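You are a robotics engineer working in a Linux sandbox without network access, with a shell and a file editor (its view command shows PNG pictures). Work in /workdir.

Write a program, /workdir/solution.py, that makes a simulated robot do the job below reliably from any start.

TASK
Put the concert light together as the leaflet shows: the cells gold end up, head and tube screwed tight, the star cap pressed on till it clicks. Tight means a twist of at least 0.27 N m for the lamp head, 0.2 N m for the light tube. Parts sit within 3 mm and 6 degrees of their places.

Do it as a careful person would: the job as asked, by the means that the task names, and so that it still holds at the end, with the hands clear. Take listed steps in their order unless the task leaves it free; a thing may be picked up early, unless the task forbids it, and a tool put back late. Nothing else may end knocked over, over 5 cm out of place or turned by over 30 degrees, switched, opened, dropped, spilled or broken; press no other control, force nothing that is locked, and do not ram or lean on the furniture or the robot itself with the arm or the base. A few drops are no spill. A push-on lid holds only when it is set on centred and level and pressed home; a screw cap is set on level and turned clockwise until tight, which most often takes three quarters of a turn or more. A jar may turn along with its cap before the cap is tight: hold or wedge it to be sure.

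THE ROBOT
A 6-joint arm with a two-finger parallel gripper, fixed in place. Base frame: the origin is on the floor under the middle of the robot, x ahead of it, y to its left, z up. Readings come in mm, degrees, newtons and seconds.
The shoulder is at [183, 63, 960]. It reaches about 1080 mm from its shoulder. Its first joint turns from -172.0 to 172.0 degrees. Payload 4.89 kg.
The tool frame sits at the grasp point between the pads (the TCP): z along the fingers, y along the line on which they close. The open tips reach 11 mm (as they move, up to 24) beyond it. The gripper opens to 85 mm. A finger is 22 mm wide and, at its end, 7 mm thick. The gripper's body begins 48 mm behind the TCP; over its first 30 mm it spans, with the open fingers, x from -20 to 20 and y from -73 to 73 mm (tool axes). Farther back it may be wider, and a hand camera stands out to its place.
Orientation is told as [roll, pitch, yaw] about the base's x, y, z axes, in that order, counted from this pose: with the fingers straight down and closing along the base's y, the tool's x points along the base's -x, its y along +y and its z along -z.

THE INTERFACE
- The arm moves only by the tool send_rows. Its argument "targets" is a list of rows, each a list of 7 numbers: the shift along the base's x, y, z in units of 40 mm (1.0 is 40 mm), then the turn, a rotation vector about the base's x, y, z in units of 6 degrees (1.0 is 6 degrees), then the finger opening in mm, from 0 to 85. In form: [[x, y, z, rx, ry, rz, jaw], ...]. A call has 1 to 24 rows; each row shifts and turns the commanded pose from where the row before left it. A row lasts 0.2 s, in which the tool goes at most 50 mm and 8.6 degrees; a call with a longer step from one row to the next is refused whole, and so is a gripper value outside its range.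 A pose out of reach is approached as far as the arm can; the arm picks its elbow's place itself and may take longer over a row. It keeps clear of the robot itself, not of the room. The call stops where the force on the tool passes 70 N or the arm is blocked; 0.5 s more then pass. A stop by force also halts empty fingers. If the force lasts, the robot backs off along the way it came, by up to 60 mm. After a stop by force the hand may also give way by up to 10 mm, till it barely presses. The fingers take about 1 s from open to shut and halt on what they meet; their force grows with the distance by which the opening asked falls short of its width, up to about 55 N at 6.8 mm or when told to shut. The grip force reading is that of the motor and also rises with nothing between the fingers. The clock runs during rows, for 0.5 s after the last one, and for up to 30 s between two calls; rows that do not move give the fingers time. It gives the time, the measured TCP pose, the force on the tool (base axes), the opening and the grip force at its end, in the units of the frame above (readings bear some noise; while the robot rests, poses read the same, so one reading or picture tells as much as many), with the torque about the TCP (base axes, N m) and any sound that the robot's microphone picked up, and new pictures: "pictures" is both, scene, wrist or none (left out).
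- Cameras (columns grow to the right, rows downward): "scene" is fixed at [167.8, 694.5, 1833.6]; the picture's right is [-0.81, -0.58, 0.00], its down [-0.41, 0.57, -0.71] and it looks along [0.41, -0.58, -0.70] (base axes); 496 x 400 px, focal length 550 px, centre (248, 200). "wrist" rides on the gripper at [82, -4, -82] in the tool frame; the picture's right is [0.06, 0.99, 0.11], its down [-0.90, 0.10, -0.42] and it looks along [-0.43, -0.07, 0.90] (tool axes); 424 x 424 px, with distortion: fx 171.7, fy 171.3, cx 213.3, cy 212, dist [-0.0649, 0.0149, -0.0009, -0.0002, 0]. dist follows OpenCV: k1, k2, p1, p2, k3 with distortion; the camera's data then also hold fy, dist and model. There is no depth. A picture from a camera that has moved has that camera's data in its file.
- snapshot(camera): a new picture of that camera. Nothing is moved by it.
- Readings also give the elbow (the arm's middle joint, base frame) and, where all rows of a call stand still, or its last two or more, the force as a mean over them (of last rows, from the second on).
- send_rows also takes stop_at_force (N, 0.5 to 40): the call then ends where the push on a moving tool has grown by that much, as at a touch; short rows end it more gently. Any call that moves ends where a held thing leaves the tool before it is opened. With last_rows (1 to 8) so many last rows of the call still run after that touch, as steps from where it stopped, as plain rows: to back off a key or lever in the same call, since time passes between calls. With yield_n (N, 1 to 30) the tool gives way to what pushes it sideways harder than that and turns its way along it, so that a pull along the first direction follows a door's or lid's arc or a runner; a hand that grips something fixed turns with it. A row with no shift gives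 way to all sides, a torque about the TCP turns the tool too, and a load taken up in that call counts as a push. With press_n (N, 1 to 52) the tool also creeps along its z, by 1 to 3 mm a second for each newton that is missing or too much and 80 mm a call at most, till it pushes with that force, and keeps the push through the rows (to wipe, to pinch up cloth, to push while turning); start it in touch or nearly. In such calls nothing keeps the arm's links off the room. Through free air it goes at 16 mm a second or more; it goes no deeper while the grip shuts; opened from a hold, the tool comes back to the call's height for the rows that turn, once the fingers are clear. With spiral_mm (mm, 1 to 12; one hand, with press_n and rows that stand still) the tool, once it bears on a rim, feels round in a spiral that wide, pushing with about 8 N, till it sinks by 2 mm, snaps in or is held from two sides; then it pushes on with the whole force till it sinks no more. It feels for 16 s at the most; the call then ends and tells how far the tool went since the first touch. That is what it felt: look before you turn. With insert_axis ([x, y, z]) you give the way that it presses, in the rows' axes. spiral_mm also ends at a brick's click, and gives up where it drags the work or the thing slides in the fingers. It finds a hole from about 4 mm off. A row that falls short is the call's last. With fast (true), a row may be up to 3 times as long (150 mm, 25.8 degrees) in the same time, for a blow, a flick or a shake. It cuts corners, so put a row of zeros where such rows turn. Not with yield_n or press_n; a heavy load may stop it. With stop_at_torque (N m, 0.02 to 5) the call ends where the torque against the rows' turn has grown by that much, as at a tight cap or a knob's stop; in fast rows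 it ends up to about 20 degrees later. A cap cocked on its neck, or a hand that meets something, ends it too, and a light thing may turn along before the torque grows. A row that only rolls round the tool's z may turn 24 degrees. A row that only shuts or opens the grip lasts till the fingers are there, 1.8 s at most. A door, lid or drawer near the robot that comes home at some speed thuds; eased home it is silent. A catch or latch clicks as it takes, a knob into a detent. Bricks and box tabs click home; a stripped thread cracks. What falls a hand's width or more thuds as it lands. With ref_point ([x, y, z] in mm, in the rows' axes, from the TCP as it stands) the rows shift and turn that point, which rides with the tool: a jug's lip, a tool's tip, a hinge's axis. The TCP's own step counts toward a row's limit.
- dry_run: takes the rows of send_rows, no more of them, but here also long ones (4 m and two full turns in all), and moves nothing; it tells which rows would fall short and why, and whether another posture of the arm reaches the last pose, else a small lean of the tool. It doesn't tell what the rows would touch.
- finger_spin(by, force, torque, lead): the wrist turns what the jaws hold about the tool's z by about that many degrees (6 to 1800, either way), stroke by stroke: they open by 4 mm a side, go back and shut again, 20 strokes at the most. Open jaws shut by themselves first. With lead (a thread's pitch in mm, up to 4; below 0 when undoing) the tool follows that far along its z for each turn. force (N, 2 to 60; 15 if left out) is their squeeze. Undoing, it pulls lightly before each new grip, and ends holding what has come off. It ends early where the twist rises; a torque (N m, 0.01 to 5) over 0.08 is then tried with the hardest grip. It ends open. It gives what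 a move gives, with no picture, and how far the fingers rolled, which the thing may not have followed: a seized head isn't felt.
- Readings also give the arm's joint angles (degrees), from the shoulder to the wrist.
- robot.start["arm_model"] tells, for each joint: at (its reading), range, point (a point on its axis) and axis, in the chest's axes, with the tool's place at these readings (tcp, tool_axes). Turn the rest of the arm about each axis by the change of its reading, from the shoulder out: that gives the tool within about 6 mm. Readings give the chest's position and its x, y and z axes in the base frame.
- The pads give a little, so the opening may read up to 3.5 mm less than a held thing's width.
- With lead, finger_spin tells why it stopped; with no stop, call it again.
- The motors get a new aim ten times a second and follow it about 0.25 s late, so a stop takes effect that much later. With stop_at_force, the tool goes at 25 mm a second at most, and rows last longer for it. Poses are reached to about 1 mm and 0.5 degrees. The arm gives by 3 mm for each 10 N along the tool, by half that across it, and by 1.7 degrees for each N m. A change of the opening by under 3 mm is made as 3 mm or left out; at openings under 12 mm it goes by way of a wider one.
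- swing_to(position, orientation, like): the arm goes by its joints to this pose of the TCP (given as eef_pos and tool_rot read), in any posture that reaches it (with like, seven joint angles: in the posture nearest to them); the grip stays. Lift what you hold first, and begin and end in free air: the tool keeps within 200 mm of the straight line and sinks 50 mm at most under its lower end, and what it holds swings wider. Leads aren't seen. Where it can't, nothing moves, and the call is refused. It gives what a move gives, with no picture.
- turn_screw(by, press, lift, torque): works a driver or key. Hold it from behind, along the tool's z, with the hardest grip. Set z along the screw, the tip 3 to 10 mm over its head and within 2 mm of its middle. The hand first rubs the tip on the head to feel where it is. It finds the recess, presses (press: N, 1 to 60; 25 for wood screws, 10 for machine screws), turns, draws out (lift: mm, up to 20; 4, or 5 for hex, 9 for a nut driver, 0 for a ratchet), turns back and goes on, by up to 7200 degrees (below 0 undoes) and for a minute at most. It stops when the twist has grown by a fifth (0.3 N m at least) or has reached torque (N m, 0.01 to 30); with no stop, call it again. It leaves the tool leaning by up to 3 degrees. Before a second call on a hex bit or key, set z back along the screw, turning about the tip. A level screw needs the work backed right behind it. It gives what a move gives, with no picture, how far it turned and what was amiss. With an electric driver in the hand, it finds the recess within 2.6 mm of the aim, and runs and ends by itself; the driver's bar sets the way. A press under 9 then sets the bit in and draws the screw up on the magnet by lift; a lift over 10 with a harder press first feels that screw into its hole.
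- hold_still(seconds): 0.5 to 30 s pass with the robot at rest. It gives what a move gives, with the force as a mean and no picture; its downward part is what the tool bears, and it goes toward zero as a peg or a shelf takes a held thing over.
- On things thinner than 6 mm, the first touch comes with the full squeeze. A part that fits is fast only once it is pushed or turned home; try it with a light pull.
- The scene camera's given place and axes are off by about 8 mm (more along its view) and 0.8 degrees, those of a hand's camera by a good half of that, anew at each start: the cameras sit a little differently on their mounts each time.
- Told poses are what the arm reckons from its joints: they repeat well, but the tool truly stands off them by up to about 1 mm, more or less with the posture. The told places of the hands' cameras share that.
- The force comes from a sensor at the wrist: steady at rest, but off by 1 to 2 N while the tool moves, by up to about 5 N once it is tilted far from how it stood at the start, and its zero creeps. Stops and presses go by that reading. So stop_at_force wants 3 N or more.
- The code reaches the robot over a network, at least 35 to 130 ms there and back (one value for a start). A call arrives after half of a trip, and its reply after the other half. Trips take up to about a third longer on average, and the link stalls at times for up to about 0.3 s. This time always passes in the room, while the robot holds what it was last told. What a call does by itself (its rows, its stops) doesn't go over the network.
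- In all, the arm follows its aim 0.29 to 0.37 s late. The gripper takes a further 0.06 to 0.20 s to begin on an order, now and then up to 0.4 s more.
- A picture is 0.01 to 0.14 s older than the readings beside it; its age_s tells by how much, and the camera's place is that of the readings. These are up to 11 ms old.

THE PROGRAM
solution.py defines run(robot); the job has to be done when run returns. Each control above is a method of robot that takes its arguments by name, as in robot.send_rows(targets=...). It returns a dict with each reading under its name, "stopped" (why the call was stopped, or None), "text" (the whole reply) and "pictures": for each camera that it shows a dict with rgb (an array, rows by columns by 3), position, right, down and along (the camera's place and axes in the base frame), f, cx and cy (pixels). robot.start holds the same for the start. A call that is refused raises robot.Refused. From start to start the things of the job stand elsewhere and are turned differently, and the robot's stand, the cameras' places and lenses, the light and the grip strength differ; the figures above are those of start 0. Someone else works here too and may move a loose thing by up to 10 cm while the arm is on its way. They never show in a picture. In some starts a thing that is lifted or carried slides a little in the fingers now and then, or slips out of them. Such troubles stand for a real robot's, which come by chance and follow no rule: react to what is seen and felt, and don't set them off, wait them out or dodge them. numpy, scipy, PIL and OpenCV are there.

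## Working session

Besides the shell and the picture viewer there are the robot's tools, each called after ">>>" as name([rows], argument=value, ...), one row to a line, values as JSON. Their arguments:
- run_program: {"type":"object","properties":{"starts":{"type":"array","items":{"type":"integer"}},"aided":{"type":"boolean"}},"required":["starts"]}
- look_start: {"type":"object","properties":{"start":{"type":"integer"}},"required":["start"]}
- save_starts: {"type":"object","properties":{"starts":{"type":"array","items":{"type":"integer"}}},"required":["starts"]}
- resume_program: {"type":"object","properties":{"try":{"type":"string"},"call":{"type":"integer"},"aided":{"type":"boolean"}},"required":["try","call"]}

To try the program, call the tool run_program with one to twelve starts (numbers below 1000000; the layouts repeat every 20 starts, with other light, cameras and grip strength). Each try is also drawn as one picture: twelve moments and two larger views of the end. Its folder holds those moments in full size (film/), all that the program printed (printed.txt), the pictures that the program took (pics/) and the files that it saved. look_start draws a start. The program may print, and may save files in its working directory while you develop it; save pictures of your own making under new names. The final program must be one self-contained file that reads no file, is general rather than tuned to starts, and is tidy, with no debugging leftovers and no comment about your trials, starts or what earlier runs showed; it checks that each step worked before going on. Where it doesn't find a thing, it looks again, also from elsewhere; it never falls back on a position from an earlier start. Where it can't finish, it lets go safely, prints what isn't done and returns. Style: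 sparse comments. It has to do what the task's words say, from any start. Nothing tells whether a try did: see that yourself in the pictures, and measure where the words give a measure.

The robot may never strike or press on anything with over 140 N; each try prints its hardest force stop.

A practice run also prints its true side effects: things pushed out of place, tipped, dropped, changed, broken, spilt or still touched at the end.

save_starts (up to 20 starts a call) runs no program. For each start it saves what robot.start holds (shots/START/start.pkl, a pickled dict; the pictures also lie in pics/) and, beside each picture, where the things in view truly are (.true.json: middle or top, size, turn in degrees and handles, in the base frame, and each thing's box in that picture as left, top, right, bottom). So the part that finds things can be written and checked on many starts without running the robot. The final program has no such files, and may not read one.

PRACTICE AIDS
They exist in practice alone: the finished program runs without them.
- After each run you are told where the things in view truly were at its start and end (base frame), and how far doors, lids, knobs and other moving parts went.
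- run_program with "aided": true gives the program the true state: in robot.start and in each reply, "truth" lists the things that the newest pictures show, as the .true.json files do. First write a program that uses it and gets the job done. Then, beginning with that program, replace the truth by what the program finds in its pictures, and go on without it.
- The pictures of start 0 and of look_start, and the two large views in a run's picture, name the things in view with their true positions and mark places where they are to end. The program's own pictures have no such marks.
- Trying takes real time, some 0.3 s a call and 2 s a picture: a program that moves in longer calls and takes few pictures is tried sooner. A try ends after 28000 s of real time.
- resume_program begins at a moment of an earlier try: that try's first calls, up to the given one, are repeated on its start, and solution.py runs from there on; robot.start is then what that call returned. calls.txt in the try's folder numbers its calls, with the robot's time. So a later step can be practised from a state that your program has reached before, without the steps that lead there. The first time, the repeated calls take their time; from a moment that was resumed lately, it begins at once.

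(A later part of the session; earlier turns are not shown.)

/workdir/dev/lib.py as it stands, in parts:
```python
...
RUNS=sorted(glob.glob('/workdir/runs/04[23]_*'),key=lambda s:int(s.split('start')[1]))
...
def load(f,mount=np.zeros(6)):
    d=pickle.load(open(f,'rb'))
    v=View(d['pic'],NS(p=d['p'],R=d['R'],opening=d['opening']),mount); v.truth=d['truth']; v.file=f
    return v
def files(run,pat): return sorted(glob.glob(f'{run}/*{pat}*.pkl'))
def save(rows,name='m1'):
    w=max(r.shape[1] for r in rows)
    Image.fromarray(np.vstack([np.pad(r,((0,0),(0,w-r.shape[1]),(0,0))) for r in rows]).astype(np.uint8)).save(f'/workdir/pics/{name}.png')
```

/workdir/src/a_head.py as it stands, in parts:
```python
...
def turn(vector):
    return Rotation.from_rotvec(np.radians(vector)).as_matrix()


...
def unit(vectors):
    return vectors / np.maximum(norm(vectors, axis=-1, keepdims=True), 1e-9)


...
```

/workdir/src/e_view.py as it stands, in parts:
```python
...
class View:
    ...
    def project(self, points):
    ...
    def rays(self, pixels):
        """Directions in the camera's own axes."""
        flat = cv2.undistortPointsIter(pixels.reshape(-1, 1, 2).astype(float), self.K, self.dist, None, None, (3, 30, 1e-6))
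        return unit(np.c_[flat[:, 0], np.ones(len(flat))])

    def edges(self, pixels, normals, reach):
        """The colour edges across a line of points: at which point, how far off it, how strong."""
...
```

```bash
cd /workdir && cat src/g_job.py dev/stub.py dev/hooks.py dev/lib.py
```

```text
class Job:
    def __init__(self, robot):
        self.arm = Arm(robot)
        self.room = Room(self.arm)
        self.room.table = 740.0
        self.sight = Sight(self.arm, self.room)

    def grasps(self, part):
        """Candidate poses, each with its cost."""
        square, reach = self.arm.square(part.foot), reach_of_tips(2 * part.radius)
        if part.axis[2] > 0.5:
            for pitch in (0, -12, -22):
                for offset in range(-150, 151, 15):
                    q = pose(part.foot, square + offset, pitch)
                    tips = SIZES[part.kind][2] * part.scale + 11 * abs(np.sin(np.radians(pitch)))
                    yield shifted(q, UP * tips - reach * axes(q)[:, 2]), abs(offset) / 40 + abs(pitch)
            return
        along = {"tube": 0.55, "rod": 0.7, "cell": 0.8}.get(part.kind, 0.5) * part.length
        for pitch in (35, 45, 25):
            q = pose(part.foot + part.axis * along, wrap(bearing(part.axis), square), pitch)
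            beyond = min(9.0, (part.radius - 1.5 - 11 * np.sin(np.radians(pitch))) / np.cos(np.radians(pitch)))
            yield shifted(q, (beyond - reach) * axes(q)[:, 2]), abs(pitch - 36) / 5

    def best(self, candidates, width, name):
        options = []
        for q, cost in candidates:
            for spare in (20, 10):
                gap = min(self.room.clearance(shifted(q, UP * z), width + spare, [name]) for z in (0, 30, 60))
                if gap > 2.5:
                    options.append((min(gap, 14) + spare / 3 - cost, q, width + spare))
        return max(options, key=lambda o: o[0])[1:] if options else None

    def take(self, name):
        part = self.sight.find(name)
        choice = self.best(self.grasps(part), 2 * part.radius, name)
        if choice is None:
            log('NOTE relocating', name)
            self.relocate(name, part)
            part = self.sight.find(name)
            choice = self.best(self.grasps(part), 2 * part.radius, name)
        return self.pick(name, part, choice)

    def relocate(self, name, part):
        """Lays a part down where the hand has more room for it."""
        arm, room = self.arm, self.room
        width, square = 2 * part.radius, arm.square(part.middle)
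        point = part.middle + UP * (reach_of_tips(width) - min(9.0, part.radius - 1.5))
        choice = self.best([(pose(point, wrap(bearing(part.axis) + flip, square)), 0) for flip in (0, 180)], width, name)
        others = cKDTree(np.concatenate([v for k, v in room.solids.items() if k != name])[:, :2])
        options = []
        for other in ("grip", "rack", "cap"):
            for share in (0, 0.3, 0.6):
                spot = part.middle + share * (room.solids[other].mean(0) - part.middle) * [1, 1, 0]
                for angle in range(-150, 181, 30):
                    laid = part.carried(turn(UP * angle), spot - turn(UP * angle) @ part.middle)
                    q = shifted(choice[0], spot - part.middle, angle)
                    gap = min(25, others.query(laid.hull()[:, :2])[0].min(), room.clearance(q, width + 16, [name]),
                              room.clearance(next(self.grasps(laid))[0], width + 20, [name]))
                    options.append((gap - 5 * share - abs(angle) / 90, q))
        q = max(options, key=lambda o: o[0])[1]
        held = self.pick(name, part, choice)
        room.travel(shifted(q, UP * 20), load=held.hull())
        arm.lower(24)
        self.release(held)

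    def pick(self, name, part, choice):
        arm, room = self.arm, self.room
        if choice is None:
            raise Setback(f"no room to grasp the {name}")
        q, jaw = choice
        above = max(part.hull()[:, 2]) + 34 - q[2]
        room.travel(shifted(q, UP * above), jaw)
        if not self.sight.still_there(name, part):
            raise Setback(f"the {name} has moved")
        if arm.move(q, step=5, stop_at_force=6):
            arm.move(shifted(arm.q, UP * above))
            raise Setback(f"the fingers met something by the {name}")
        arm.settle(q, 0.5)
        if not self.sight.still_there(name, part):
            arm.move(shifted(arm.q, UP * above))
            raise Setback(f"the {name} has moved")
        arm.grip(2 * part.radius - 7)
        held = part.carried(arm.R.T, -arm.R.T @ arm.p)
        held = replace(held, foot=held.foot * [1, 0, 1], axis=unit(held.axis * [1, 0, 1]))
        held = self.sight.in_hand(held)
        del room.solids[name]
        if arm.move(shifted(arm.q, UP * 30), step=8) or arm.move(shifted(arm.q, UP * 40), step=20):
            raise Setback(f"could not lift the {name} ({arm.stopped})")
        return self.sight.in_hand(held)

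    def standing(self, held, foot, yaw):
        """The pose in which the held part stands upright with its foot at that point."""
        q = pose(foot, yaw, np.degrees(np.arctan2(held.axis[0], -held.axis[2])))
        return shifted(q, -axes(q) @ held.foot)

    def insert(self, held, mouth, depth, over):
        arm, room = self.arm, self.room
        square = arm.square(mouth)
        yaws = square + np.arange(-90, 91, 15)
        score = [min(20, *(room.clearance(self.standing(held, mouth + UP * z, y), 2 * held.radius + 16, ["grip", "head", "rod", "tube"])
                           for z in (-depth, over))) - abs(y - square - 15) / 30 for y in yaws]
        yaw = yaws[np.argmax(score)]
        room.travel(self.standing(held, mouth + UP * (over + 20), yaw), load=held.hull())
        held = self.sight.in_hand(held)
        if over:
            arm.move(self.standing(held, mouth + UP * (over + 4), yaw), step=8)
            arm.settle(self.standing(held, mouth + UP * (over + 4), yaw), 0.6)
        arm.move(self.standing(held, mouth + UP * 3, yaw), step=5, stop_at_force=6)
        spots = np.mgrid[-3:3.1:0.2, -3:3.1:0.2].reshape(2, -1).T
        belief = (1 + (norm(spots, axis=1) / 0.8) ** 2) ** -2.0
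        for attempt in range(30):
            arm.settle(self.standing(held, mouth + [*spots[belief.argmax()], 3], yaw))
            if not attempt: held = self.sight.in_hand(held)
            offset = held.carried(arm.R, arm.p).foot - mouth
            zero = arm.feel()
            arm.lower(offset[2] + depth + 3 * (held.kind != "cell"))
            sunk = mouth[2] - held.carried(arm.R, arm.p).foot[2]
            log('  sunk', held.kind, round(sunk, 1), 'of', round(depth, 1), 'off', offset[:2])
            if sunk > depth - 3:
                self.sight.in_hand(held)
                return held
            arm.send([np.r_[-UP * 2, 0, 0, 0]] * 2)
            force, torque = arm.feel() - zero
            moment = 1000 * torque + np.cross(arm.p - mouth, force)
            log('     felt', force, np.array([-moment[1], moment[0]]) / force[2])
            arm.lift(4)
            belief *= 1 - 0.95 * np.exp(-(norm(spots - offset[:2], axis=1) / 0.6) ** 4)
            arm.lift(3 + max(0, sunk))
        raise Setback(f"the {held.kind} did not go into its seat")

    def release(self, held, spare=16):
        arm = self.arm
        arm.grip(2 * held.radius + spare)
        if arm.R[2, 2] > -0.9:
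            arm.move(shifted(arm.q, -60 * arm.R[:, 2]))
        else:
            arm.move(shifted(arm.q, UP * 35))

    def push(self, top, force):
        arm = self.arm
        q = pose(top + UP * 23.5, arm.q[5])
        self.room.travel(shifted(q, UP * 22), 0)
        arm.grip(0)
        arm.move(shifted(q, -UP * 6), step=3, stop_at_force=5)
        heard = arm.text
        log('  touch at', round(arm.p[2] - q[2], 1))
        arm.press(force, 8)
        heard += arm.text
        log('  pressed to', round(arm.p[2] - q[2], 1))
        arm.move(shifted(q, UP * 30))
        return heard

    def fit_cell(self, k):
        grip = self.sight.measure("grip")
        self.spin = wrap(grip.spin, getattr(self, 'spin', grip.spin), 120)
        mouth = grip.top + 7.5 * grip.scale * heading(self.spin + 120 * k)
        held = self.insert(self.take(f"cell {k + 1}"), mouth, 15 * grip.scale, 12 * bool(k))
        self.release(held, 6)
        self.push(mouth + UP * 12 * grip.scale, 15)

    def regrip(self, part, yaw):
        arm = self.arm
        q = pose(part.foot + UP * (SIZES[part.kind][2] * part.scale + reach_of_tips(2 * part.radius)), yaw)
        if norm(arm.p - q[:3]) < 15 and norm(arm.q[3:5]) < 3:
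            arm.grip(2 * part.radius + 14)
            if abs(arm.q[5] - yaw) > 1: arm.roll(arm.q[5] - yaw)
        else:
            self.room.travel(pose(part.top + UP * 38, yaw), 2 * part.radius + 22)
            arm.move(q, step=5, stop_at_force=6)
        arm.settle(q, 0.5)
        zero = arm.force, arm.torque
        arm.grip(0)
        return zero

    def screw(self, part, twist):
        arm = self.arm
        start = arm.square(part.foot) + 150
        for stroke in range(7):
            zero = self.regrip(part, start)
            arm.press(30)
            z = arm.p[2]
            arm.roll(300, 15, press_n=30)
            tw = -(arm.torque - zero[1]) @ arm.R[:, 2]
            sunk = z - arm.p[2]
            log('  stroke', part.kind, z, round(sunk, 1), 'tw', round(tw, 2), rel(arm, part.kind))
            arm.ease(zero[0])
            if stroke > 2 and (sunk < 0.7 or tw > 0.1):
                break
        zero = self.regrip(part, start - 60)
        home = arm.q.copy()
        pivot = np.array([*part.foot[:2], self.room.table + 18])
        side = heading(arm.q[5] + 70)
        lever = arm.p[2] - pivot[2]
        arm.press(40)
        need, good = 300 / lever, 0
        for k in range(10):
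            for _ in range(14):
                if -(arm.force - zero[0]) @ unit(side - arm.R[:, 2] * (side @ arm.R[:, 2])) > need or norm(arm.q[3:5]) > 10:
                    break
                arm.send([np.r_[0, 0, 0, np.cross(UP, side) * 0.7], np.zeros(6)], ref_point=list(pivot - arm.p), press_n=40)
            arm.roll(12, 3, press_n=40)
            tw = -(arm.torque - zero[1]) @ arm.R[:, 2]
            log('  tighten lean', round(norm(arm.q[3:5]), 1), 'F', ((arm.force - zero[0]) @ arm.R).round(), 'tw', round(tw, 2), rel(arm, part.kind))
            good += tw > twist
            need += 150 / lever * (tw <= twist)
            if good == 2: break
        arm.move(pose(home[:3], arm.q[5]), step=4)
        arm.ease(zero[0])
        log('  done', rel(arm, part.kind))
        arm.grip(2 * part.radius + 20)
        arm.lift(50)

    def fit_head(self):
        grip = self.sight.measure("grip")
        held = self.insert(self.take("head"), grip.top, 8 * grip.scale, 13)
        head = Part("head", grip.top - UP * 9 * grip.scale, UP, grip.scale)
        if norm(self.arm.q[3:5]) > 3:
            self.release(held)
        self.room.solids["head"] = head.hull()
        self.screw(head, HEAD_T)

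    def fit_rod(self):
        head = self.sight.measure("head")
        held = self.insert(self.take("rod"), head.top, 10 * head.scale, 0)
        self.release(held, 12)
        rod = Part("rod", head.top - UP * 10 * head.scale, UP, head.scale)
        self.room.solids["rod"] = rod.hull()
        self.push(rod.top, 15)

    def fit_tube(self):
        head = self.sight.measure("head")
        held = self.insert(self.take("tube"), head.top, 6 * head.scale, 86 * head.scale)
        self.release(held)
        tube = Part("tube", head.top - UP * 7 * head.scale, UP, head.scale)
        self.room.solids["tube"] = tube.hull()
        self.screw(tube, TUBE_T)

    def fit_cap(self):
        tube = self.sight.measure("tube")
        held = self.insert(self.take("cap"), tube.top, 5 * tube.scale, 0)
        self.release(held)
        cap = Part("cap", tube.top - UP * 5 * tube.scale, UP, tube.scale)
        self.room.solids["cap"] = cap.hull()
        log('  SNAP', 'snap' in self.push(cap.top, 52))
        self.sight.measure("cap")


HEAD_T = 0.45
TUBE_T = 0.38

def run(robot):
    job = Job(robot)
    job.sight.survey()
    for step in [lambda k=k: job.fit_cell(k) for k in range(3)] + [job.fit_head, job.fit_rod, job.fit_tube, job.fit_cap]:
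        for attempt in range(3):
            try:
                step()
                break
            except Setback as e:
                log('SETBACK', e)
                if 'moved' not in str(e):
                    job.sight.look()
                    robot.hold_still(seconds=2)
                    job.sight.look()
                    print('gave up:', e)
                    return
    job.room.travel(pose([400, -150, 1150], 0))
NAMES = {'cell': 'slim cell', 'rod': 'glitter rod', 'head': 'lamp head', 'tube': 'light tube', 'cap': 'star cap', 'grip': 'light grip'}

class Sight:
    def __init__(self, arm, room):
        self.arm, self.room = arm, room
        self.known = {}
        self.cells = []
        self.scale = 1.0
        self.note(arm.robot.start)
    def note(self, r):
        self.last = r.get('truth') or []
        for t in self.last:
            self.known[t['name']] = t
    def look(self, tag='v'):
        r = self.arm.robot.snapshot(camera='wrist')
        self.note(r)
    def part(self, kind, t=None):
        t = t or self.known[NAMES[kind]]
        c = np.array(t['centre'])
        lying = (t['tilt'] < 45) if False else (t['foot_top_z'][1] - t['foot_top_z'][0] < 0.6 * SIZES[kind][0] if kind in ('tube', 'rod', 'cell') else t['tilt'] > 45)
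        axis = heading(t['yaw'] - 90) if lying else UP
        if not lying: c[2] = (c[2] + sum(t['foot_top_z'])) / 3
        return Part(kind, c - axis * SIZES[kind][0] * self.scale / 2, axis, self.scale, t['yaw'] + 90)
    def chart(self):
        S = self.room.solids
        for k in ('rod', 'head', 'tube', 'cap', 'grip'):
            S[k] = self.part(k).hull()
        t = self.known.get('leaflet') or dict(centre=[1120, 0, 870], size=[420, 200, 270], yaw=-85)
        u, v = heading(t['yaw']), heading(t['yaw'] + 90)
        a, b = np.meshgrid(np.linspace(-.5, .5, 45), np.linspace(-.5, .5, 35))
        S['leaflet'] = np.array(t['centre']) + a.reshape(-1, 1) * u * t['size'][0] + b.reshape(-1, 1) * (v * t['size'][1] + UP * t['size'][2])
        t = self.known['cell holder']
        u, v = heading(t['yaw']), heading(t['yaw'] + 90)
        a, b = np.meshgrid(np.linspace(-.5, .5, 20), np.linspace(-.5, .5, 7))
        S['rack'] = np.array(t['centre']) + a.reshape(-1, 1) * u * t['size'][0] + b.reshape(-1, 1) * v * t['size'][1] + UP * 11
        g = self.part('grip')
        S['block'] = np.concatenate([g.foot + heading(np.arange(0, 360, 10)) * 50 + UP * h for h in (10, 28)])
    def survey(self):
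        for p in ([440, -480, 1130], [460, -190, 1130], [480, 100, 1130], [730, 100, 1130], [730, -170, 1130], [680, -440, 1130]):
            self.room.travel(pose(p, 0, 0), 85); self.arm.send([np.zeros(6)]); self.look()
        self.scale = (max(self.known['light tube']['size']) + max(self.known['glitter rod']['size']) + max(self.known['light grip']['size'])) / (108 + 95 + 90)
        self.room.table = self.known['star cap']['foot_top_z'][0]
        self.chart()
        self.cells = sorted([t for t in self.last if t['name'] == 'slim cell'], key=lambda t: -t['centre'][1])
        for i, t in enumerate(self.cells): self.room.solids[f'cell {i + 1}'] = self.part('cell', t).hull()
        g = self.part('grip').top
        y = self.arm.square(g)
        h = heading(y); s = heading(y + 90)
        for d, yaw, pitch, roll in ((-90 * h + 50 * UP, 0, -30, 0), (-30 * h + 80 * UP + 80 * s, -10, -10, -22), (20 * h + 80 * UP, 0, 18, 0), (-30 * h + 80 * UP - 80 * s, 10, -10, 22)):
            q = pose(g + d, y + yaw, pitch, roll)
            q[2] += self.room.lowest([q], 85, 20)
            self.room.travel(q); self.arm.send([np.zeros(6)]); self.look()
    def circle(self, top):
        spot = top + UP * 50
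        while (self.arm.posture(pose(spot + UP * 60, 0)) or [0, 0])[1] < 15:
            spot = spot - 10 * heading(bearing(spot))
        y = self.arm.square(spot)
        poses = [pose(spot, y + a) for a in ((-110, 0, 110) if self.arm.q[5] < y else (110, 0, -110))]
        rise = self.room.lowest(np.linspace(poses[0], poses[2], 12), 85, 16)
        for q in poses:
            self.room.travel(shifted(q, UP * rise), 85); self.arm.send([np.zeros(6)]); self.look()
    def find(self, name):
        kind = name.split()[0]
        for _ in range(3):
            p = self.part(kind, self.cells[int(name[-1]) - 1] if kind == 'cell' else None)
            self.circle(p.middle + UP * (p.length / 2 if p.axis[2] > .5 else p.radius))
            n = self.again(name, p)
            if n is not None and norm(n.foot - p.foot) < 15:
                self.chart()
                return n
        raise Setback('not found')
    def again(self, name, p):
        c = [t for t in self.last if t['name'] == NAMES[p.kind]]
        if not c: return None
        t = min(c, key=lambda t: norm(t['centre'] - p.middle))
        if p.kind == 'cell': self.cells[int(name[-1]) - 1] = t
        n = self.part(p.kind, t)
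        if norm(n.foot - p.foot) > 2: log('MOVED', name, p.foot, n.foot)
        return n
    def still_there(self, name, p):
        self.look()
        n = self.again(name, p)
        return n is not None and norm(n.foot - p.foot) < 2
    def measure(self, kind):
        p = self.part(kind)
        self.circle(p.top)
        self.chart()
        return self.part(kind)
    def in_hand(self, held):
        self.look()
        w = held.carried(self.arm.R, self.arm.p)
        c = [t for t in self.last if t['name'] == NAMES[held.kind]]
        if not c:
            log('  in hand: unseen'); return held
        t = min(c, key=lambda t: norm(t['centre'] - w.middle))
        d = (t['centre'] - w.middle) @ self.arm.R
        log('  in hand', held.kind, d, 'tilt', t['tilt'], 'SLID' if norm(d) > 1.8 else '')
        return replace(held, foot=held.foot + d * [1, 0, 1]) if norm(d) > 1.8 else held



# ---- development hooks ----
import pickle as _pk, sys as _sys, time as _time, traceback as _tb
np.set_printoptions(precision=2, suppress=True, linewidth=200)
_LOG = open('log.txt', 'w'); _CALLS = open('moves.txt', 'w')
def log(*a):
    print(f'[{_Spy.n}]', *a, file=_LOG, flush=True)
def rel(arm, kind):
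    names = {'head': ('lamp head', 'light grip'), 'tube': ('light tube', 'lamp head')}[kind]
    T = {t['name']: t for t in arm.robot._r.snapshot(camera='wrist').get('truth') or []}
    _Spy.n += 1
    if not all(n in T for n in names): return 'rel ?'
    return 'rel %d low %d' % (wrap(T[names[0]]['yaw'] - T[names[1]]['yaw']), T[names[1]]['yaw'])
_MODEL = {'at': [-2.1, 2.77, 0.0, 91.45, 94.26, 90.01, -2.01], 'range': [[-170.0, 170.0], [-95.0, 112.0], [0.0, 0.0], [2.0, 164.0], [-66.0, 273.0], [-170.0, 170.0], [-175.0, 175.0]], 'point': [[60.0, 0.0, 0.0], [65.1, 137.9, 0.0], [65.1, 137.9, 0.0], [80.8, 6.2, 424.5], [471.4, -8.1, 395.7], [476.1, 118.8, 395.7], [576.1, 115.1, 295.7]], 'axis': [[0.0, 0.0, 1.0], [0.0367, 0.9993, 0.0], [0.0, 0.0, 0.0], [0.0367, 0.9993, 0.0], [-0.0367, -0.9993, 0.0], [-0.9993, 0.0367, -0.0008], [0.0008, -0.0002, -1.0]], 'slides': [False, False, False, False, False, False, False], 'tcp': [576.2, 115.1, 153.7], 'tool_axes': [[-1.0, 0.0016, -0.0008], [0.0016, 1.0, -0.0002], [0.0008, -0.0002, -1.0]]}
class _Spy:
    n = 0
    def __init__(s, r):
        s._r = r; s.start = dict(r.start); s.start.setdefault('arm_model', _MODEL); s.Refused = r.Refused; s.last = r.start; s.k = 0
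    def __getattr__(s, name):
        f = getattr(s._r, name)
        def call(**kw):
            r = f(**kw); _Spy.n += 1
            st = [fr.name for fr in _tb.extract_stack() if fr.filename == _tb.extract_stack()[-1].filename or True]
            st = [n for n in st[st.index('run') + 2:-1] if n not in ('send', 'look', '<lambda>', '<listcomp>')]
            if 'eef_pos' in r:
                s.last = r
                extra = [l[:90] for l in r['text'].split('\n') if l.split(':')[0] not in ('time', 'eef_pos', 'tool_rot', 'contact_force', 'torque', 'opening', 'grasp_force', 'joint angles', 'elbow', 'chest position', 'chest axes', 'mean force', "joints allow a turn about the tool's z of")]
                print(_Spy.n, '.'.join(st), r['time'], r['eef_pos'], r['tool_rot'], 'F', r['contact_force'], 'T', r['torque'], 'o', r['opening'], extra or '', file=_CALLS, flush=True)
                for l in extra:
                    if l.startswith('heard'): log('   ', l)
            if 'wrist' in (r.get('pictures') or {}):
                _pk.dump(dict(pic=r['pictures']['wrist'], p=np.array(s.last['eef_pos']), R=Rotation.from_euler('xyz', s.last['tool_rot'], degrees=True).as_matrix() @ DOWNWARD,
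                              truth=r.get('truth'), opening=s.last['opening'], stack=st, call=_Spy.n), open(f"{s.k:03d}_{'.'.join(st[:3])}.pkl", 'wb'))
                s.k += 1
                _Spy.truth = r.get('truth')
            return r
        return call
_run = run
def run(robot):
    t = _time.process_time()
    try:
        _run(_Spy(robot))
    finally:
        log('cpu', round(_time.process_time() - t))
import pickle,glob,sys,time,os,json
from types import SimpleNamespace as NS
from PIL import Image
for f in ('a_head','b_arm','c_room','d_part','e_view','f_sight'):
    if os.path.exists(f'/workdir/src/{f}.py'): exec(compile(open(f'/workdir/src/{f}.py').read(),f,'exec'))
np.set_printoptions(precision=2,suppress=True,linewidth=200)
RUNS=sorted(glob.glob('/workdir/runs/04[23]_*'),key=lambda s:int(s.split('start')[1]))
def log(*a): pass
def load(f,mount=np.zeros(6)):
    d=pickle.load(open(f,'rb'))
    v=View(d['pic'],NS(p=d['p'],R=d['R'],opening=d['opening']),mount); v.truth=d['truth']; v.file=f
    return v
def files(run,pat): return sorted(glob.glob(f'{run}/*{pat}*.pkl'))
def save(rows,name='m1'):
    w=max(r.shape[1] for r in rows)
    Image.fromarray(np.vstack([np.pad(r,((0,0),(0,w-r.shape[1]),(0,0))) for r in rows]).astype(np.uint8)).save(f'/workdir/pics/{name}.png')
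```

```bash
cd /workdir && cat dev/fing1.py dev/cal1.py; ls runs | tail -30; ls runs/042_start2* | head -80; nproc; free -g
```

```text
from lib import *
M=pickle.load(open('mounts.pkl','rb'))
# mean rectified silhouette on planes x=const of the tool frame
rows=[]
for x in (-11,11):
    acc=[]
    for r in RUNS:
        V=[load(f,M[r][0]) for f in files(r,'survey')[:6]]; v=V[0]
        g=np.mean([u.rgb.mean(2) for u in V],0).astype(np.float32)
        y,z=np.meshgrid(np.arange(-70,70,.1),np.arange(20,-60,-.1))
        acc.append(sample(g,v.project(np.stack([0*y+x,y,z],-1)@v.R.T+v.p),cv2.INTER_CUBIC))
    im=np.dstack([255*(np.mean(acc,0).clip(0,170)/170)**.6]*3)
    im[::100,::10]=[255,0,0]; im[::10,::100]=[255,0,0]
    rows.append(im)
save(rows)
from lib import *
from multiprocessing import Pool
def one(r):
    V=[load(f) for f in files(r,'') if 'survey' in f or 'circle' in f or 'find' in f]
    t=time.time(); m6=calibrate(V[:6],np.zeros(6)); m13=calibrate(V[:13],m6[0]); t=time.time()-t
    V=V[:16]+[v for v in V[16:] if 'fit_cell' not in v.file]
    for v in V: v.remount(m13[0])
    ma=calibrate(V,m13[0])
    print(r[-7:],ma[0],'d6',m6[0]-ma[0],len(m6[1]),'d13',m13[0]-ma[0],len(m13[1]),round(t,1),flush=True)
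    return ma[0],m13[0],m6
if __name__=='__main__':
    M=Pool(2).map(one,RUNS,1)
    pickle.dump(dict(zip(RUNS,M)),open('/workdir/dev/mounts.pkl','wb'))
042_start11
042_start13
042_start14
042_start3
042_start5
042_start6
042_start8
042_start9
043_start1
043_start12
043_start15
043_start16
043_start17
043_start18
043_start19
043_start2
043_start4
043_start7
044_start1
044_start12
044_start4
044_start7
045_start6
046_start6
047_start13
047_start15
048_start6
049_start6
050_start6
051_start18
2
               total        used        free      shared  buff/cache   available
Mem:               3           0           3           0           0           3
Swap:              0           0           0ls: cannot access 'runs/042_start2*': No such file or directory
```

View /workdir/start0/pics/000_scene.png

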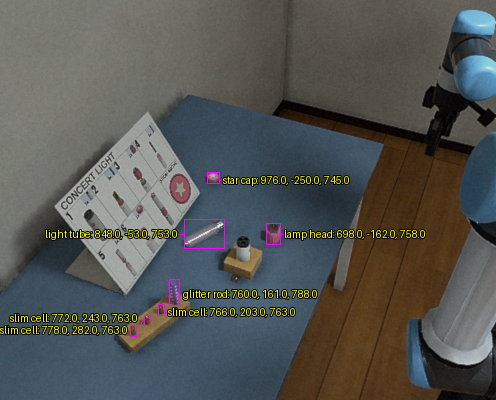

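```bash
cd /workdir/dev && ls ../runs/042_start5 | head -100 | tr '\n' ' '; cat > v1.py <<'E'
from lib import *
r=RUNS[int(sys.argv[1])]
F=files(r,sys.argv[2])[:int(sys.argv[3])]
ims=[load(f).rgb for f in F]
save([np.hstack(ims[i:i+3]) for i in range(0,len(ims),3)])
E
python v1.py 5 survey 6
```

```text
000_survey.pkl 001_survey.pkl 002_survey.pkl 003_survey.pkl 004_survey.pkl 005_survey.pkl 006_survey.pkl 007_survey.pkl 008_survey.pkl 009_survey.pkl 010_fit_cell.measure.circle.pkl 011_fit_cell.measure.circle.pkl 012_fit_cell.measure.circle.pkl 013_fit_cell.take.find.pkl 014_fit_cell.take.find.pkl 015_fit_cell.take.find.pkl 016_fit_cell.take.pick.pkl 017_fit_cell.take.pick.pkl 018_fit_cell.take.pick.pkl 019_fit_cell.take.pick.pkl 020_fit_cell.insert.in_hand.pkl 021_fit_cell.insert.in_hand.pkl 022_fit_cell.insert.in_hand.pkl 023_fit_cell.measure.circle.pkl 024_fit_cell.measure.circle.pkl 025_fit_cell.measure.circle.pkl 026_fit_cell.take.find.pkl 027_fit_cell.take.find.pkl 028_fit_cell.take.find.pkl 029_fit_cell.take.pick.pkl 030_fit_cell.take.pick.pkl 031_fit_cell.take.pick.pkl 032_fit_cell.take.pick.pkl 033_fit_cell.insert.in_hand.pkl 034_fit_cell.insert.in_hand.pkl 035_fit_cell.insert.in_hand.pkl 036_fit_cell.measure.circle.pkl 037_fit_cell.measure.circle.pkl 038_fit_cell.measure.circle.pkl 039_fit_cell.take.find.pkl 040_fit_cell.take.find.pkl 041_fit_cell.take.find.pkl 042_fit_cell.take.pick.pkl 043_fit_cell.take.pick.pkl 044_fit_cell.take.pick.pkl 045_fit_cell.take.pick.pkl 046_fit_cell.insert.in_hand.pkl 047_fit_cell.insert.in_hand.pkl 048_fit_cell.insert.in_hand.pkl 049_fit_head.measure.circle.pkl 050_fit_head.measure.circle.pkl 051_fit_head.measure.circle.pkl 052_fit_head.take.find.pkl 053_fit_head.take.find.pkl 054_fit_head.take.find.pkl 055_fit_head.take.pick.pkl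 056_fit_head.take.pick.pkl 057_fit_head.take.pick.pkl 058_fit_head.take.pick.pkl 059_fit_head.insert.in_hand.pkl 060_fit_head.insert.in_hand.pkl 061_fit_head.insert.in_hand.pkl 062_fit_rod.measure.circle.pkl 063_fit_rod.measure.circle.pkl 064_fit_rod.measure.circle.pkl 065_fit_rod.take.find.pkl 066_fit_rod.take.find.pkl 067_fit_rod.take.find.pkl 068_fit_rod.take.pick.pkl 069_fit_rod.take.pick.pkl 070_fit_rod.take.pick.pkl 071_fit_rod.take.pick.pkl 072_fit_rod.insert.in_hand.pkl 073_fit_rod.insert.in_hand.pkl 074_fit_rod.insert.in_hand.pkl 075_fit_tube.measure.circle.pkl 076_fit_tube.measure.circle.pkl 077_fit_tube.measure.circle.pkl 078_fit_tube.take.find.pkl 079_fit_tube.take.find.pkl 080_fit_tube.take.find.pkl 081_fit_tube.take.pick.pkl 082_fit_tube.take.pick.pkl 083_fit_tube.take.pick.pkl 084_fit_tube.take.pick.pkl 085_fit_tube.insert.in_hand.pkl 086_fit_tube.insert.in_hand.pkl 087_fit_tube.insert.in_hand.pkl 088_fit_cap.measure.circle.pkl 089_fit_cap.measure.circle.pkl 090_fit_cap.measure.circle.pkl 091_fit_cap.take.find.pkl 092_fit_cap.take.find.pkl 093_fit_cap.take.find.pkl 094_fit_cap.take.pick.pkl 095_fit_cap.take.pick.pkl 096_fit_cap.take.pick.pkl 097_fit_cap.take.pick.pkl 098_fit_cap.insert.in_hand.pkl 099_fit_cap.insert.in_hand.pkl 
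```

View /workdir/pics/m1.png

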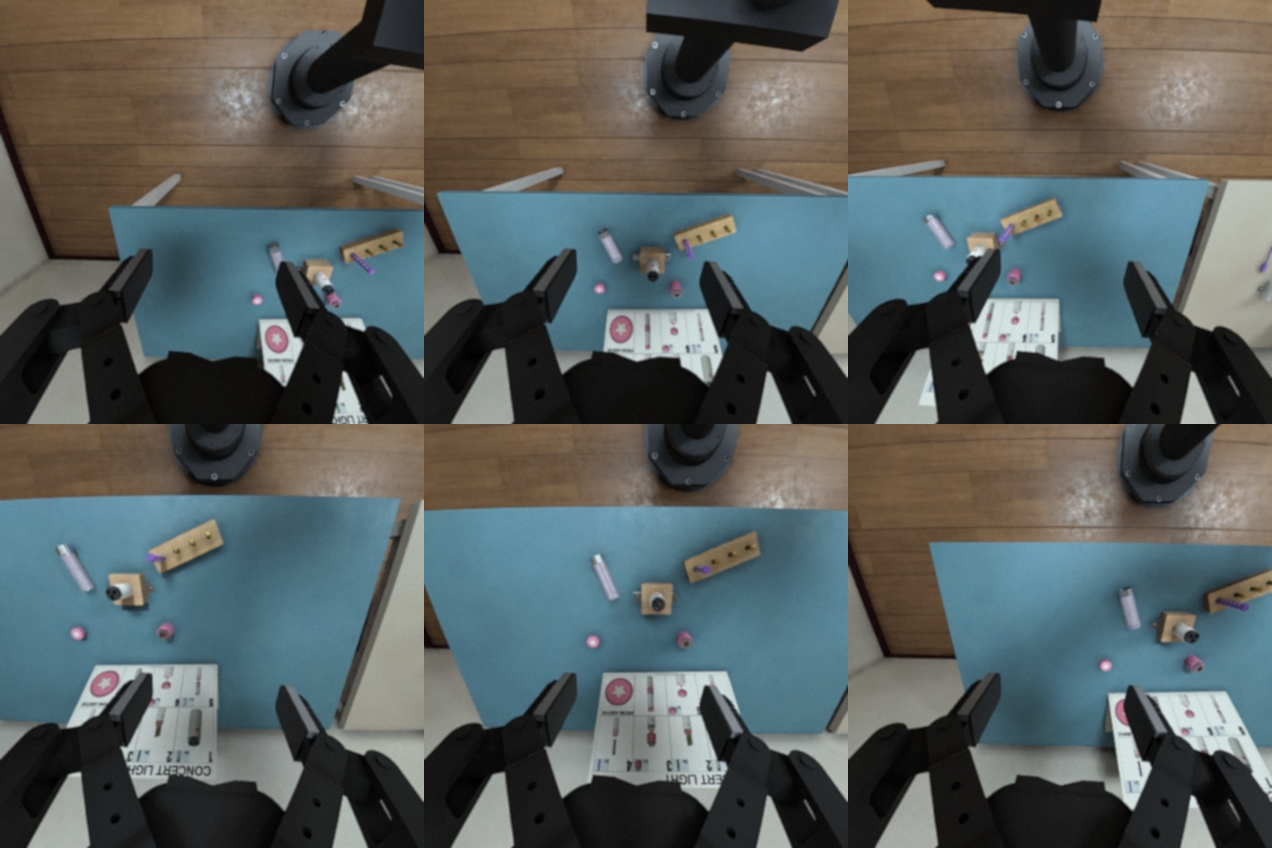

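```bash
cd /workdir/dev && cat > fing2.py <<'E'
from lib import *
import copy
M=pickle.load(open('mounts.pkl','rb'))
EDGES=[((-11,43,-24),(-11,43,5)),((11,42.5,8.3),(11,48,8.3)),((11,49,-24),(11,49,6)),((11,43.9,-24),(11,43.9,6)),((11,52.7,-24),(11,52.7,-6)),((11,7.5,-48.8),(11,14,-48.8)),((-6,43,11),(6,43,11))]
def pts(E):
    P=[];W=[];I=[]
    for k,(a,b) in enumerate(E):
        a,b=np.array(a,float),np.array(b,float)
        for s in ([1,1,1],[1,-1,1]):
            n=int(norm(b-a)/1.0)+2
            P.append(np.linspace(a,b,n)*s); W.append(np.tile(unit(b-a)*s,(n,1))); I+= [2*k+(s[1]<0)]*n
    return np.concatenate(P),np.concatenate(W),np.array(I)
def meanview(r,m):
    V=[load(f,m) for f in files(r,'survey')[:6]]; v=V[0]
    v.rgb=np.mean([u.rgb for u in V],0).astype(np.uint8)
    return v
if __name__=='__main__':
  P,W,I=pts(EDGES)
  rows=[]
  for r in RUNS[:20:7]:
    v=meanview(r,M[r][0])
    im=cv2.resize((255*(v.rgb/200.).clip(0,1)**.55).astype(np.uint8)[215:],None,fx=3,fy=3,interpolation=cv2.INTER_CUBIC)
    for p in v.project(P@v.R.T+v.p): 
        x,y=((p+.5-[0,215])*3-.5).round().astype(int); im[y,x]=[255,0,0]
    rows.append(im)
  save(rows[:2])
E
OMP_NUM_THREADS=1 python fing2.py
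```

```text
(no output)
```

View /workdir/pics/m1.png

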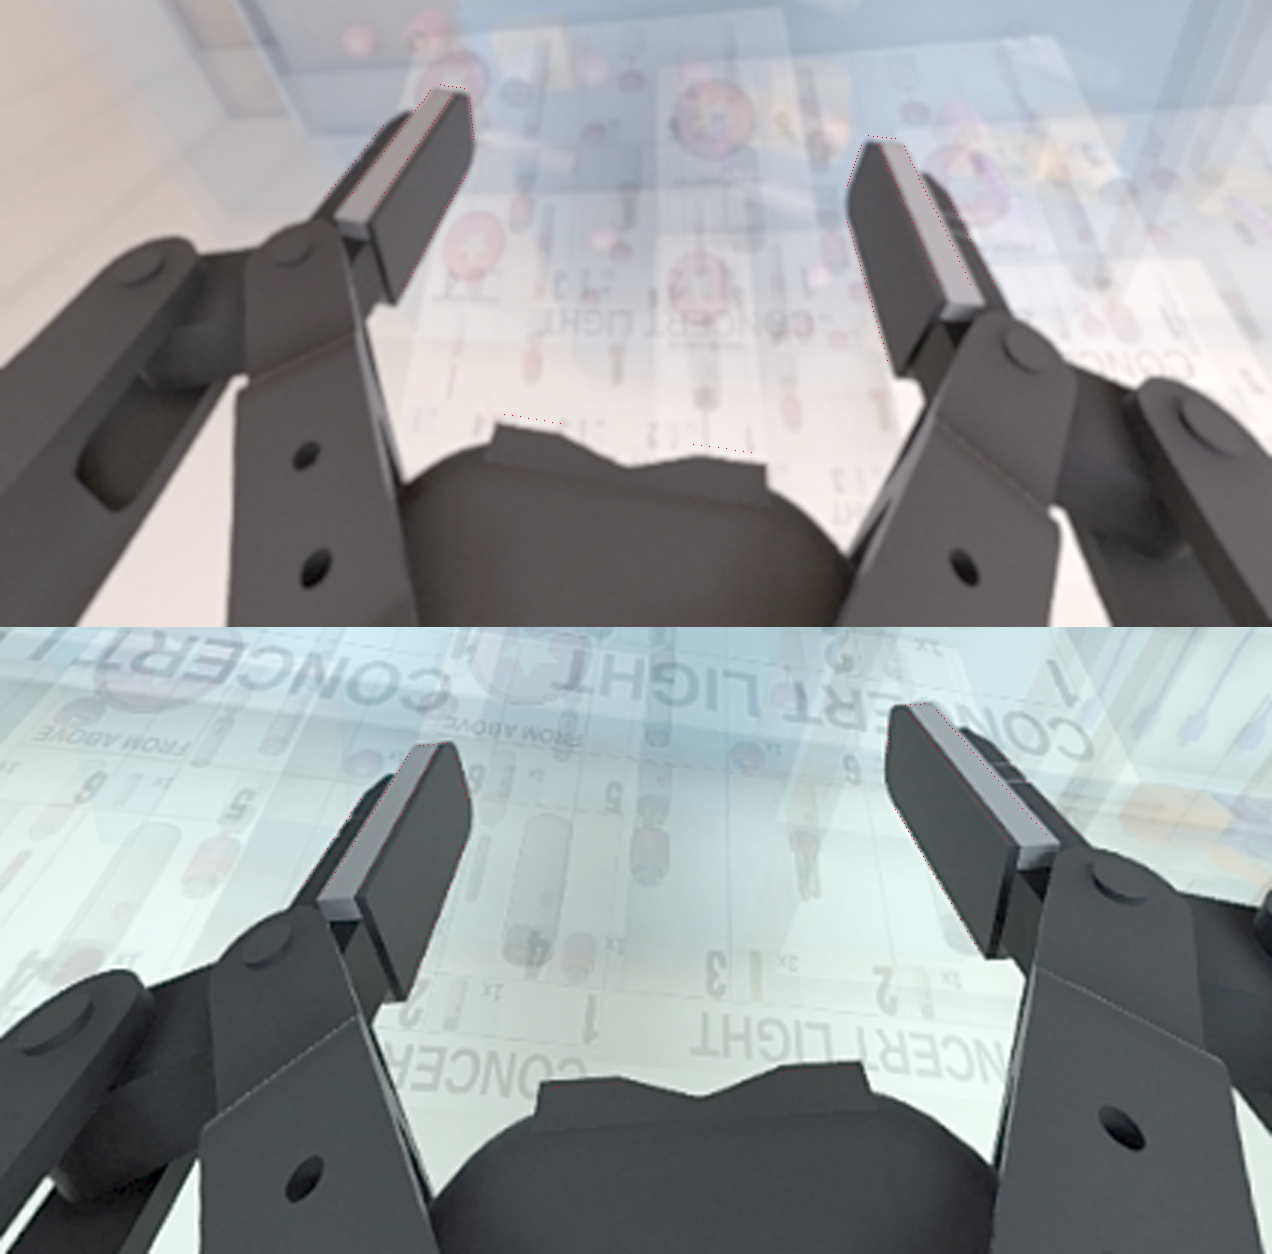

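```bash
cd /workdir/dev && cat > fing3.py <<'E'
from fing2 import *
for r in RUNS:
    v=load(files(r,'survey')[0],M[r][0]); print(r[-7:],(v.eye-v.p)@v.R,M[r][0])
v=meanview(RUNS[7],M[RUNS[7]][0])
def back(px,py,x):
    p=np.array([[(px+.5)/3-.5,(py-627+.5)/3-.5+215]]); d=(v.rays(p)@v.frame)[0]@v.R; e=(v.eye-v.p)@v.R
    return e+d*(x-e[0])/d[0]
for n,px,py,x in [('knuckle out L',202,1145,19.5),('',216,1245,19.5),('R',1226,1075,19.5),('',1262,1220,19.5),('outer link L',75,985,13.5),('',5,1055,13.5),('palm',545,1081,0),('',615,1077,0),('',785,1066,0),('',858,1061,0),('palm side',539,1084,0),('',535,1112,0),('padback',388,1000,-11),('',405,999,-11),('strip back',325,898,11),('',355,897,11)]:
    print(n,back(px,py,x))
E
OMP_NUM_THREADS=1 python fing3.py
```

```text
_start0 [ 79.79   0.1  -76.59] [ 4.92  0.43  4.75 -0.54  0.07  0.02]
_start1 [ 81.55  -3.56 -70.78] [ 1.43 -0.8   4.77  0.26 -0.16 -0.02]
_start2 [ 79.94   4.05 -84.68] [-0.77  3.79 -4.72 -0.18 -0.34  0.  ]
_start3 [ 81.81  -7.79 -81.05] [-1.91 -0.76 -6.78  0.42  0.21 -0.28]
_start4 [ 74.89   4.98 -76.02] [ 5.77  1.11  3.8  -0.46  0.39 -0.12]
_start5 [ 79.74  -3.96 -86.42] [ -0.7    0.62 -10.72   0.11  -0.25   0.15]
_start6 [ 83.31   1.12 -87.29] [-1.22  3.59 -8.45  0.04  0.07  0.03]
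_start7 [ 71.93   0.4  -79.51] [ 4.4   6.57  1.33 -0.24  0.05 -0.45]
_start8 [ 85.38  -6.26 -83.74] [ -1.56  -2.52 -11.34  -0.26  -0.1    0.16]
_start9 [ 78.15   1.76 -87.23] [ 3.76  4.73 -7.54  0.14  0.02 -0.11]
start10 [ 79.75   0.86 -82.99] [ 0.84  4.61 -4.55 -0.02  0.28 -0.38]
start11 [ 73.93  -1.45 -83.95] [ 0.34  4.86 -7.09  0.06  0.05 -0.14]
start12 [ 89.97   3.64 -84.55] [ 4.76 -5.65 -7.06  0.03 -0.2  -0.14]
start13 [ 75.65  -4.72 -86.65] [-1.95  3.53 -4.84 -0.48 -0.13  0.12]
start14 [ 76.84   2.01 -71.86] [ 2.86  1.36  8.28 -0.34 -0.03  0.13]
start15 [ 81.44  -5.19 -93.04] [  0.41   0.08 -12.1    0.     0.71  -0.27]
start16 [ 75.62   2.69 -82.62] [ 4.03  4.92  0.38  0.05  0.23 -0.11]
start17 [ 81.28   0.36 -78.56] [ 2.22  1.18 -2.54 -0.39 -0.11  0.19]
start18 [ 68.67   0.43 -72.29] [ 3.38  4.21 12.41  0.14 -0.31 -0.42]
start19 [ 73.87   4.22 -73.8 ] [ 1.57  0.65  3.27 -0.1  -0.15 -0.39]
knuckle out L [ 19.5  -38.84 -54.59]
 [ 19.5  -33.56 -59.82]
R [ 19.5   39.48 -54.44]
 [ 19.5   34.26 -61.18]
outer link L [ 13.5  -69.65 -36.12]
 [ 13.5  -69.72 -42.4 ]
palm [  0.   -17.24 -42.58]
 [  0.    -9.33 -42.68]
 [  0.     9.67 -42.78]
 [  0.    17.75 -42.77]
palm side [  0.   -17.87 -42.82]
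 [  0.   -17.86 -45.32]
padback [-11.   -45.65 -25.1 ]
 [-11.   -43.06 -25.15]
strip back [ 11.   -48.18 -25.36]
 [ 11.   -43.97 -25.57]
```

```bash
cd /workdir/dev && cat > fing4.py <<'E'
from fing2 import *
E=np.array([((-11,43,-23),(-11,43,5)),((11,43.5,8.3),(11,47.5,8.3)),((11,48.7,-24),(11,48.7,-6)),((11,43.9,-24),(11,43.9,6)),((11,44.7,-25.5),(11,47.7,-25.5)),
 ((-6,43,11),(6,43,11)),((0,10,-42.7),(0,16.5,-42.7)),((19.5,38.7,-55),(19.5,33.7,-60.7)),((13.5,69.7,-36.5),(13.5,69.7,-44))],float)
N=[int(norm(b-a))+2 for a,b in E]
def pts(E):
    P=[];W=[];I=[]
    for k,(a,b) in enumerate(E):
        for s in ([1,1,1],[1,-1,1]):
            n=N[k]
            P.append(np.linspace(a,b,n)*s); W.append(np.tile(unit(b-a)*s,(n,1))); I+= [2*k+(s[1]<0)]*n
    return np.concatenate(P),np.concatenate(W),np.array(I)
V=[meanview(r,M[r][0]) for r in RUNS]
m0=np.array([M[r][0] for r in RUNS]); m=m0.copy()
def proj(v,mm,P):
    v.eye=v.told+mm[:3]@v.told_frame; v.frame=turn(mm[3:]).T@v.told_frame
    return v.project(P@v.R.T+v.p)
if __name__=='__main__':
  for reach in (4,2.5,1.5,1.5):
    P,W,I=pts(E); obs=[]
    for v,mm in zip(V,m):
        px=proj(v,mm,P); n=unit(proj(v,mm,P+.2*W)-px)[:,::-1]*[1,-1]
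        i,o,s=v.edges(px,n,reach)
        best=np.zeros(len(P)); off=np.zeros(len(P))
        for a,b,c in zip(i,o,s):
            if c>best[a]: best[a]=c; off[a]=b
        ok=(best>.4)&(px>6).all(1)&(px<417).all(1)
        obs.append((px+n*off[:,None],n*ok[:,None]))
    E0=E.copy()
    def res(x):
        Ex=E0+x[:E.size].reshape(E.shape); mm=x[E.size:].reshape(-1,6); P=pts(Ex)[0]
        d=x[:E.size].reshape(E.shape)
        return np.r_[np.concatenate([((proj(v,a,P)-o)*n).sum(1) for v,a,(o,n) in zip(V,mm,obs)])/.5,((mm-m0)/[.6,.6,.8,.03,.03,.03]).ravel(),d.ravel()/4,(Ex[:,0,0]-Ex[:,1,0]-E0[:,0,0]+E0[:,1,0])/.03]
    s=least_squares(res,np.r_[np.zeros(E.size),m.ravel()],loss='soft_l1',max_nfev=15)
    E=E0+s.x[:E.size].reshape(E.shape); m=s.x[E.size:].reshape(-1,6)
    R=s.fun[:20*len(P)].reshape(20,-1)*.5
    print(reach,'rms',np.array([R[:,I==k].std() for k in range(I.max()+1)]),'\n mean',np.array([R[:,I==k].mean() for k in range(I.max()+1)]))
  print(E.reshape(-1,6)); print(m-m0)
  pickle.dump((E,m),open('fing.pkl','wb'))
E
time OMP_NUM_THREADS=1 python fing4.py
```

```text
4 rms [0.19 0.15 0.96 0.77 1.07 0.3  0.18 0.26 0.8  0.76 0.23 0.15 0.3  0.29 0.51 0.76 1.14 1.49] 
 mean [ 0.01 -0.01  0.2  -0.13  0.24 -0.01 -0.05 -0.03  0.11  0.15  0.   -0.02  0.03  0.07 -0.11 -0.    0.17 -0.23]
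2.5 rms [0.17 0.17 0.19 0.31 0.17 0.17 0.17 0.13 0.43 0.19 0.17 0.14 0.32 0.15 0.35 0.36 0.54 0.67] 
 mean [ 0.   -0.01 -0.04 -0.03  0.01  0.   -0.05 -0.04  0.14  0.09 -0.01 -0.02  0.09  0.06 -0.11 -0.09  0.04 -0.06]
1.5 rms [0.17 0.16 0.19 0.2  0.16 0.17 0.17 0.14 0.21 0.16 0.17 0.14 0.19 0.15 0.24 0.29 0.5  0.54] 
 mean [ 0.   -0.01 -0.03 -0.03  0.01  0.   -0.05 -0.04  0.1   0.09 -0.02 -0.02  0.07  0.05 -0.09 -0.1   0.03 -0.06]
1.5 rms [0.17 0.16 0.19 0.19 0.16 0.17 0.18 0.14 0.17 0.13 0.16 0.14 0.22 0.22 0.31 0.35 0.44 0.49] 
 mean [ 0.   -0.   -0.04 -0.04  0.02  0.01 -0.05 -0.04  0.12  0.11 -0.01 -0.02  0.07  0.04 -0.08 -0.09  0.01 -0.06]
[[-10.9   42.69 -23.53 -10.9   42.72   4.56]
 [ 10.25  43.47   8.6   10.25  47.51   8.95]
 [ 11.04  49.22 -24.31  11.04  49.25  -6.22]
 [ 11.16  43.95 -23.2   11.16  43.95   6.38]
 [ 11.56  44.68 -26.78  11.56  47.61 -26.83]
 [ -5.92  42.71  11.19   6.08  42.4   10.54]
 [ 10.68  10.01 -48.58  10.68  16.49 -48.63]
 [ 17.35  46.15 -47.44  17.34  39.11 -55.8 ]
 [ 12.35  71.37 -34.58  12.05  74.6  -43.53]]
[[-0.26 -0.36  1.03 -0.    0.01 -0.01]
 [-0.2  -0.21 -0.47 -0.   -0.    0.  ]
 [-0.17 -0.14 -0.1   0.    0.01  0.02]
 [-0.29 -0.27  0.71 -0.   -0.01 -0.01]
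 [-0.36 -0.39  0.63  0.01  0.    0.01]
 [-0.02  0.09 -0.18  0.    0.   -0.01]
 [-0.4  -0.02  0.27 -0.   -0.01 -0.08]
 [-0.17  0.53 -0.1   0.   -0.01 -0.02]
 [-0.52  0.69  0.26  0.01  0.01 -0.03]
 [-0.08 -0.42  1.3   0.    0.   -0.02]
 [ 0.39 -0.2   0.32  0.01  0.01 -0.03]
 [ 0.88  0.77 -0.32  0.01 -0.01 -0.  ]
 [-0.    0.04 -0.03 -0.    0.01 -0.02]
 [-0.16  0.56 -0.48  0.    0.01  0.01]
 [-0.18  0.11 -0.28  0.    0.01  0.02]
 [ 1.29 -0.59 -0.03 -0.01  0.01  0.02]
 [ 0.03  0.16 -0.25 -0.01  0.01 -0.04]
 [-0.65  0.35  0.09  0.   -0.   -0.  ]
 [-0.67  0.34 -0.78 -0.01  0.02  0.04]
 [ 0.08 -0.32 -0.21 -0.   -0.01 -0.02]]
real	0m16.585s
user	0m16.055s
sys	0m0.264s
```

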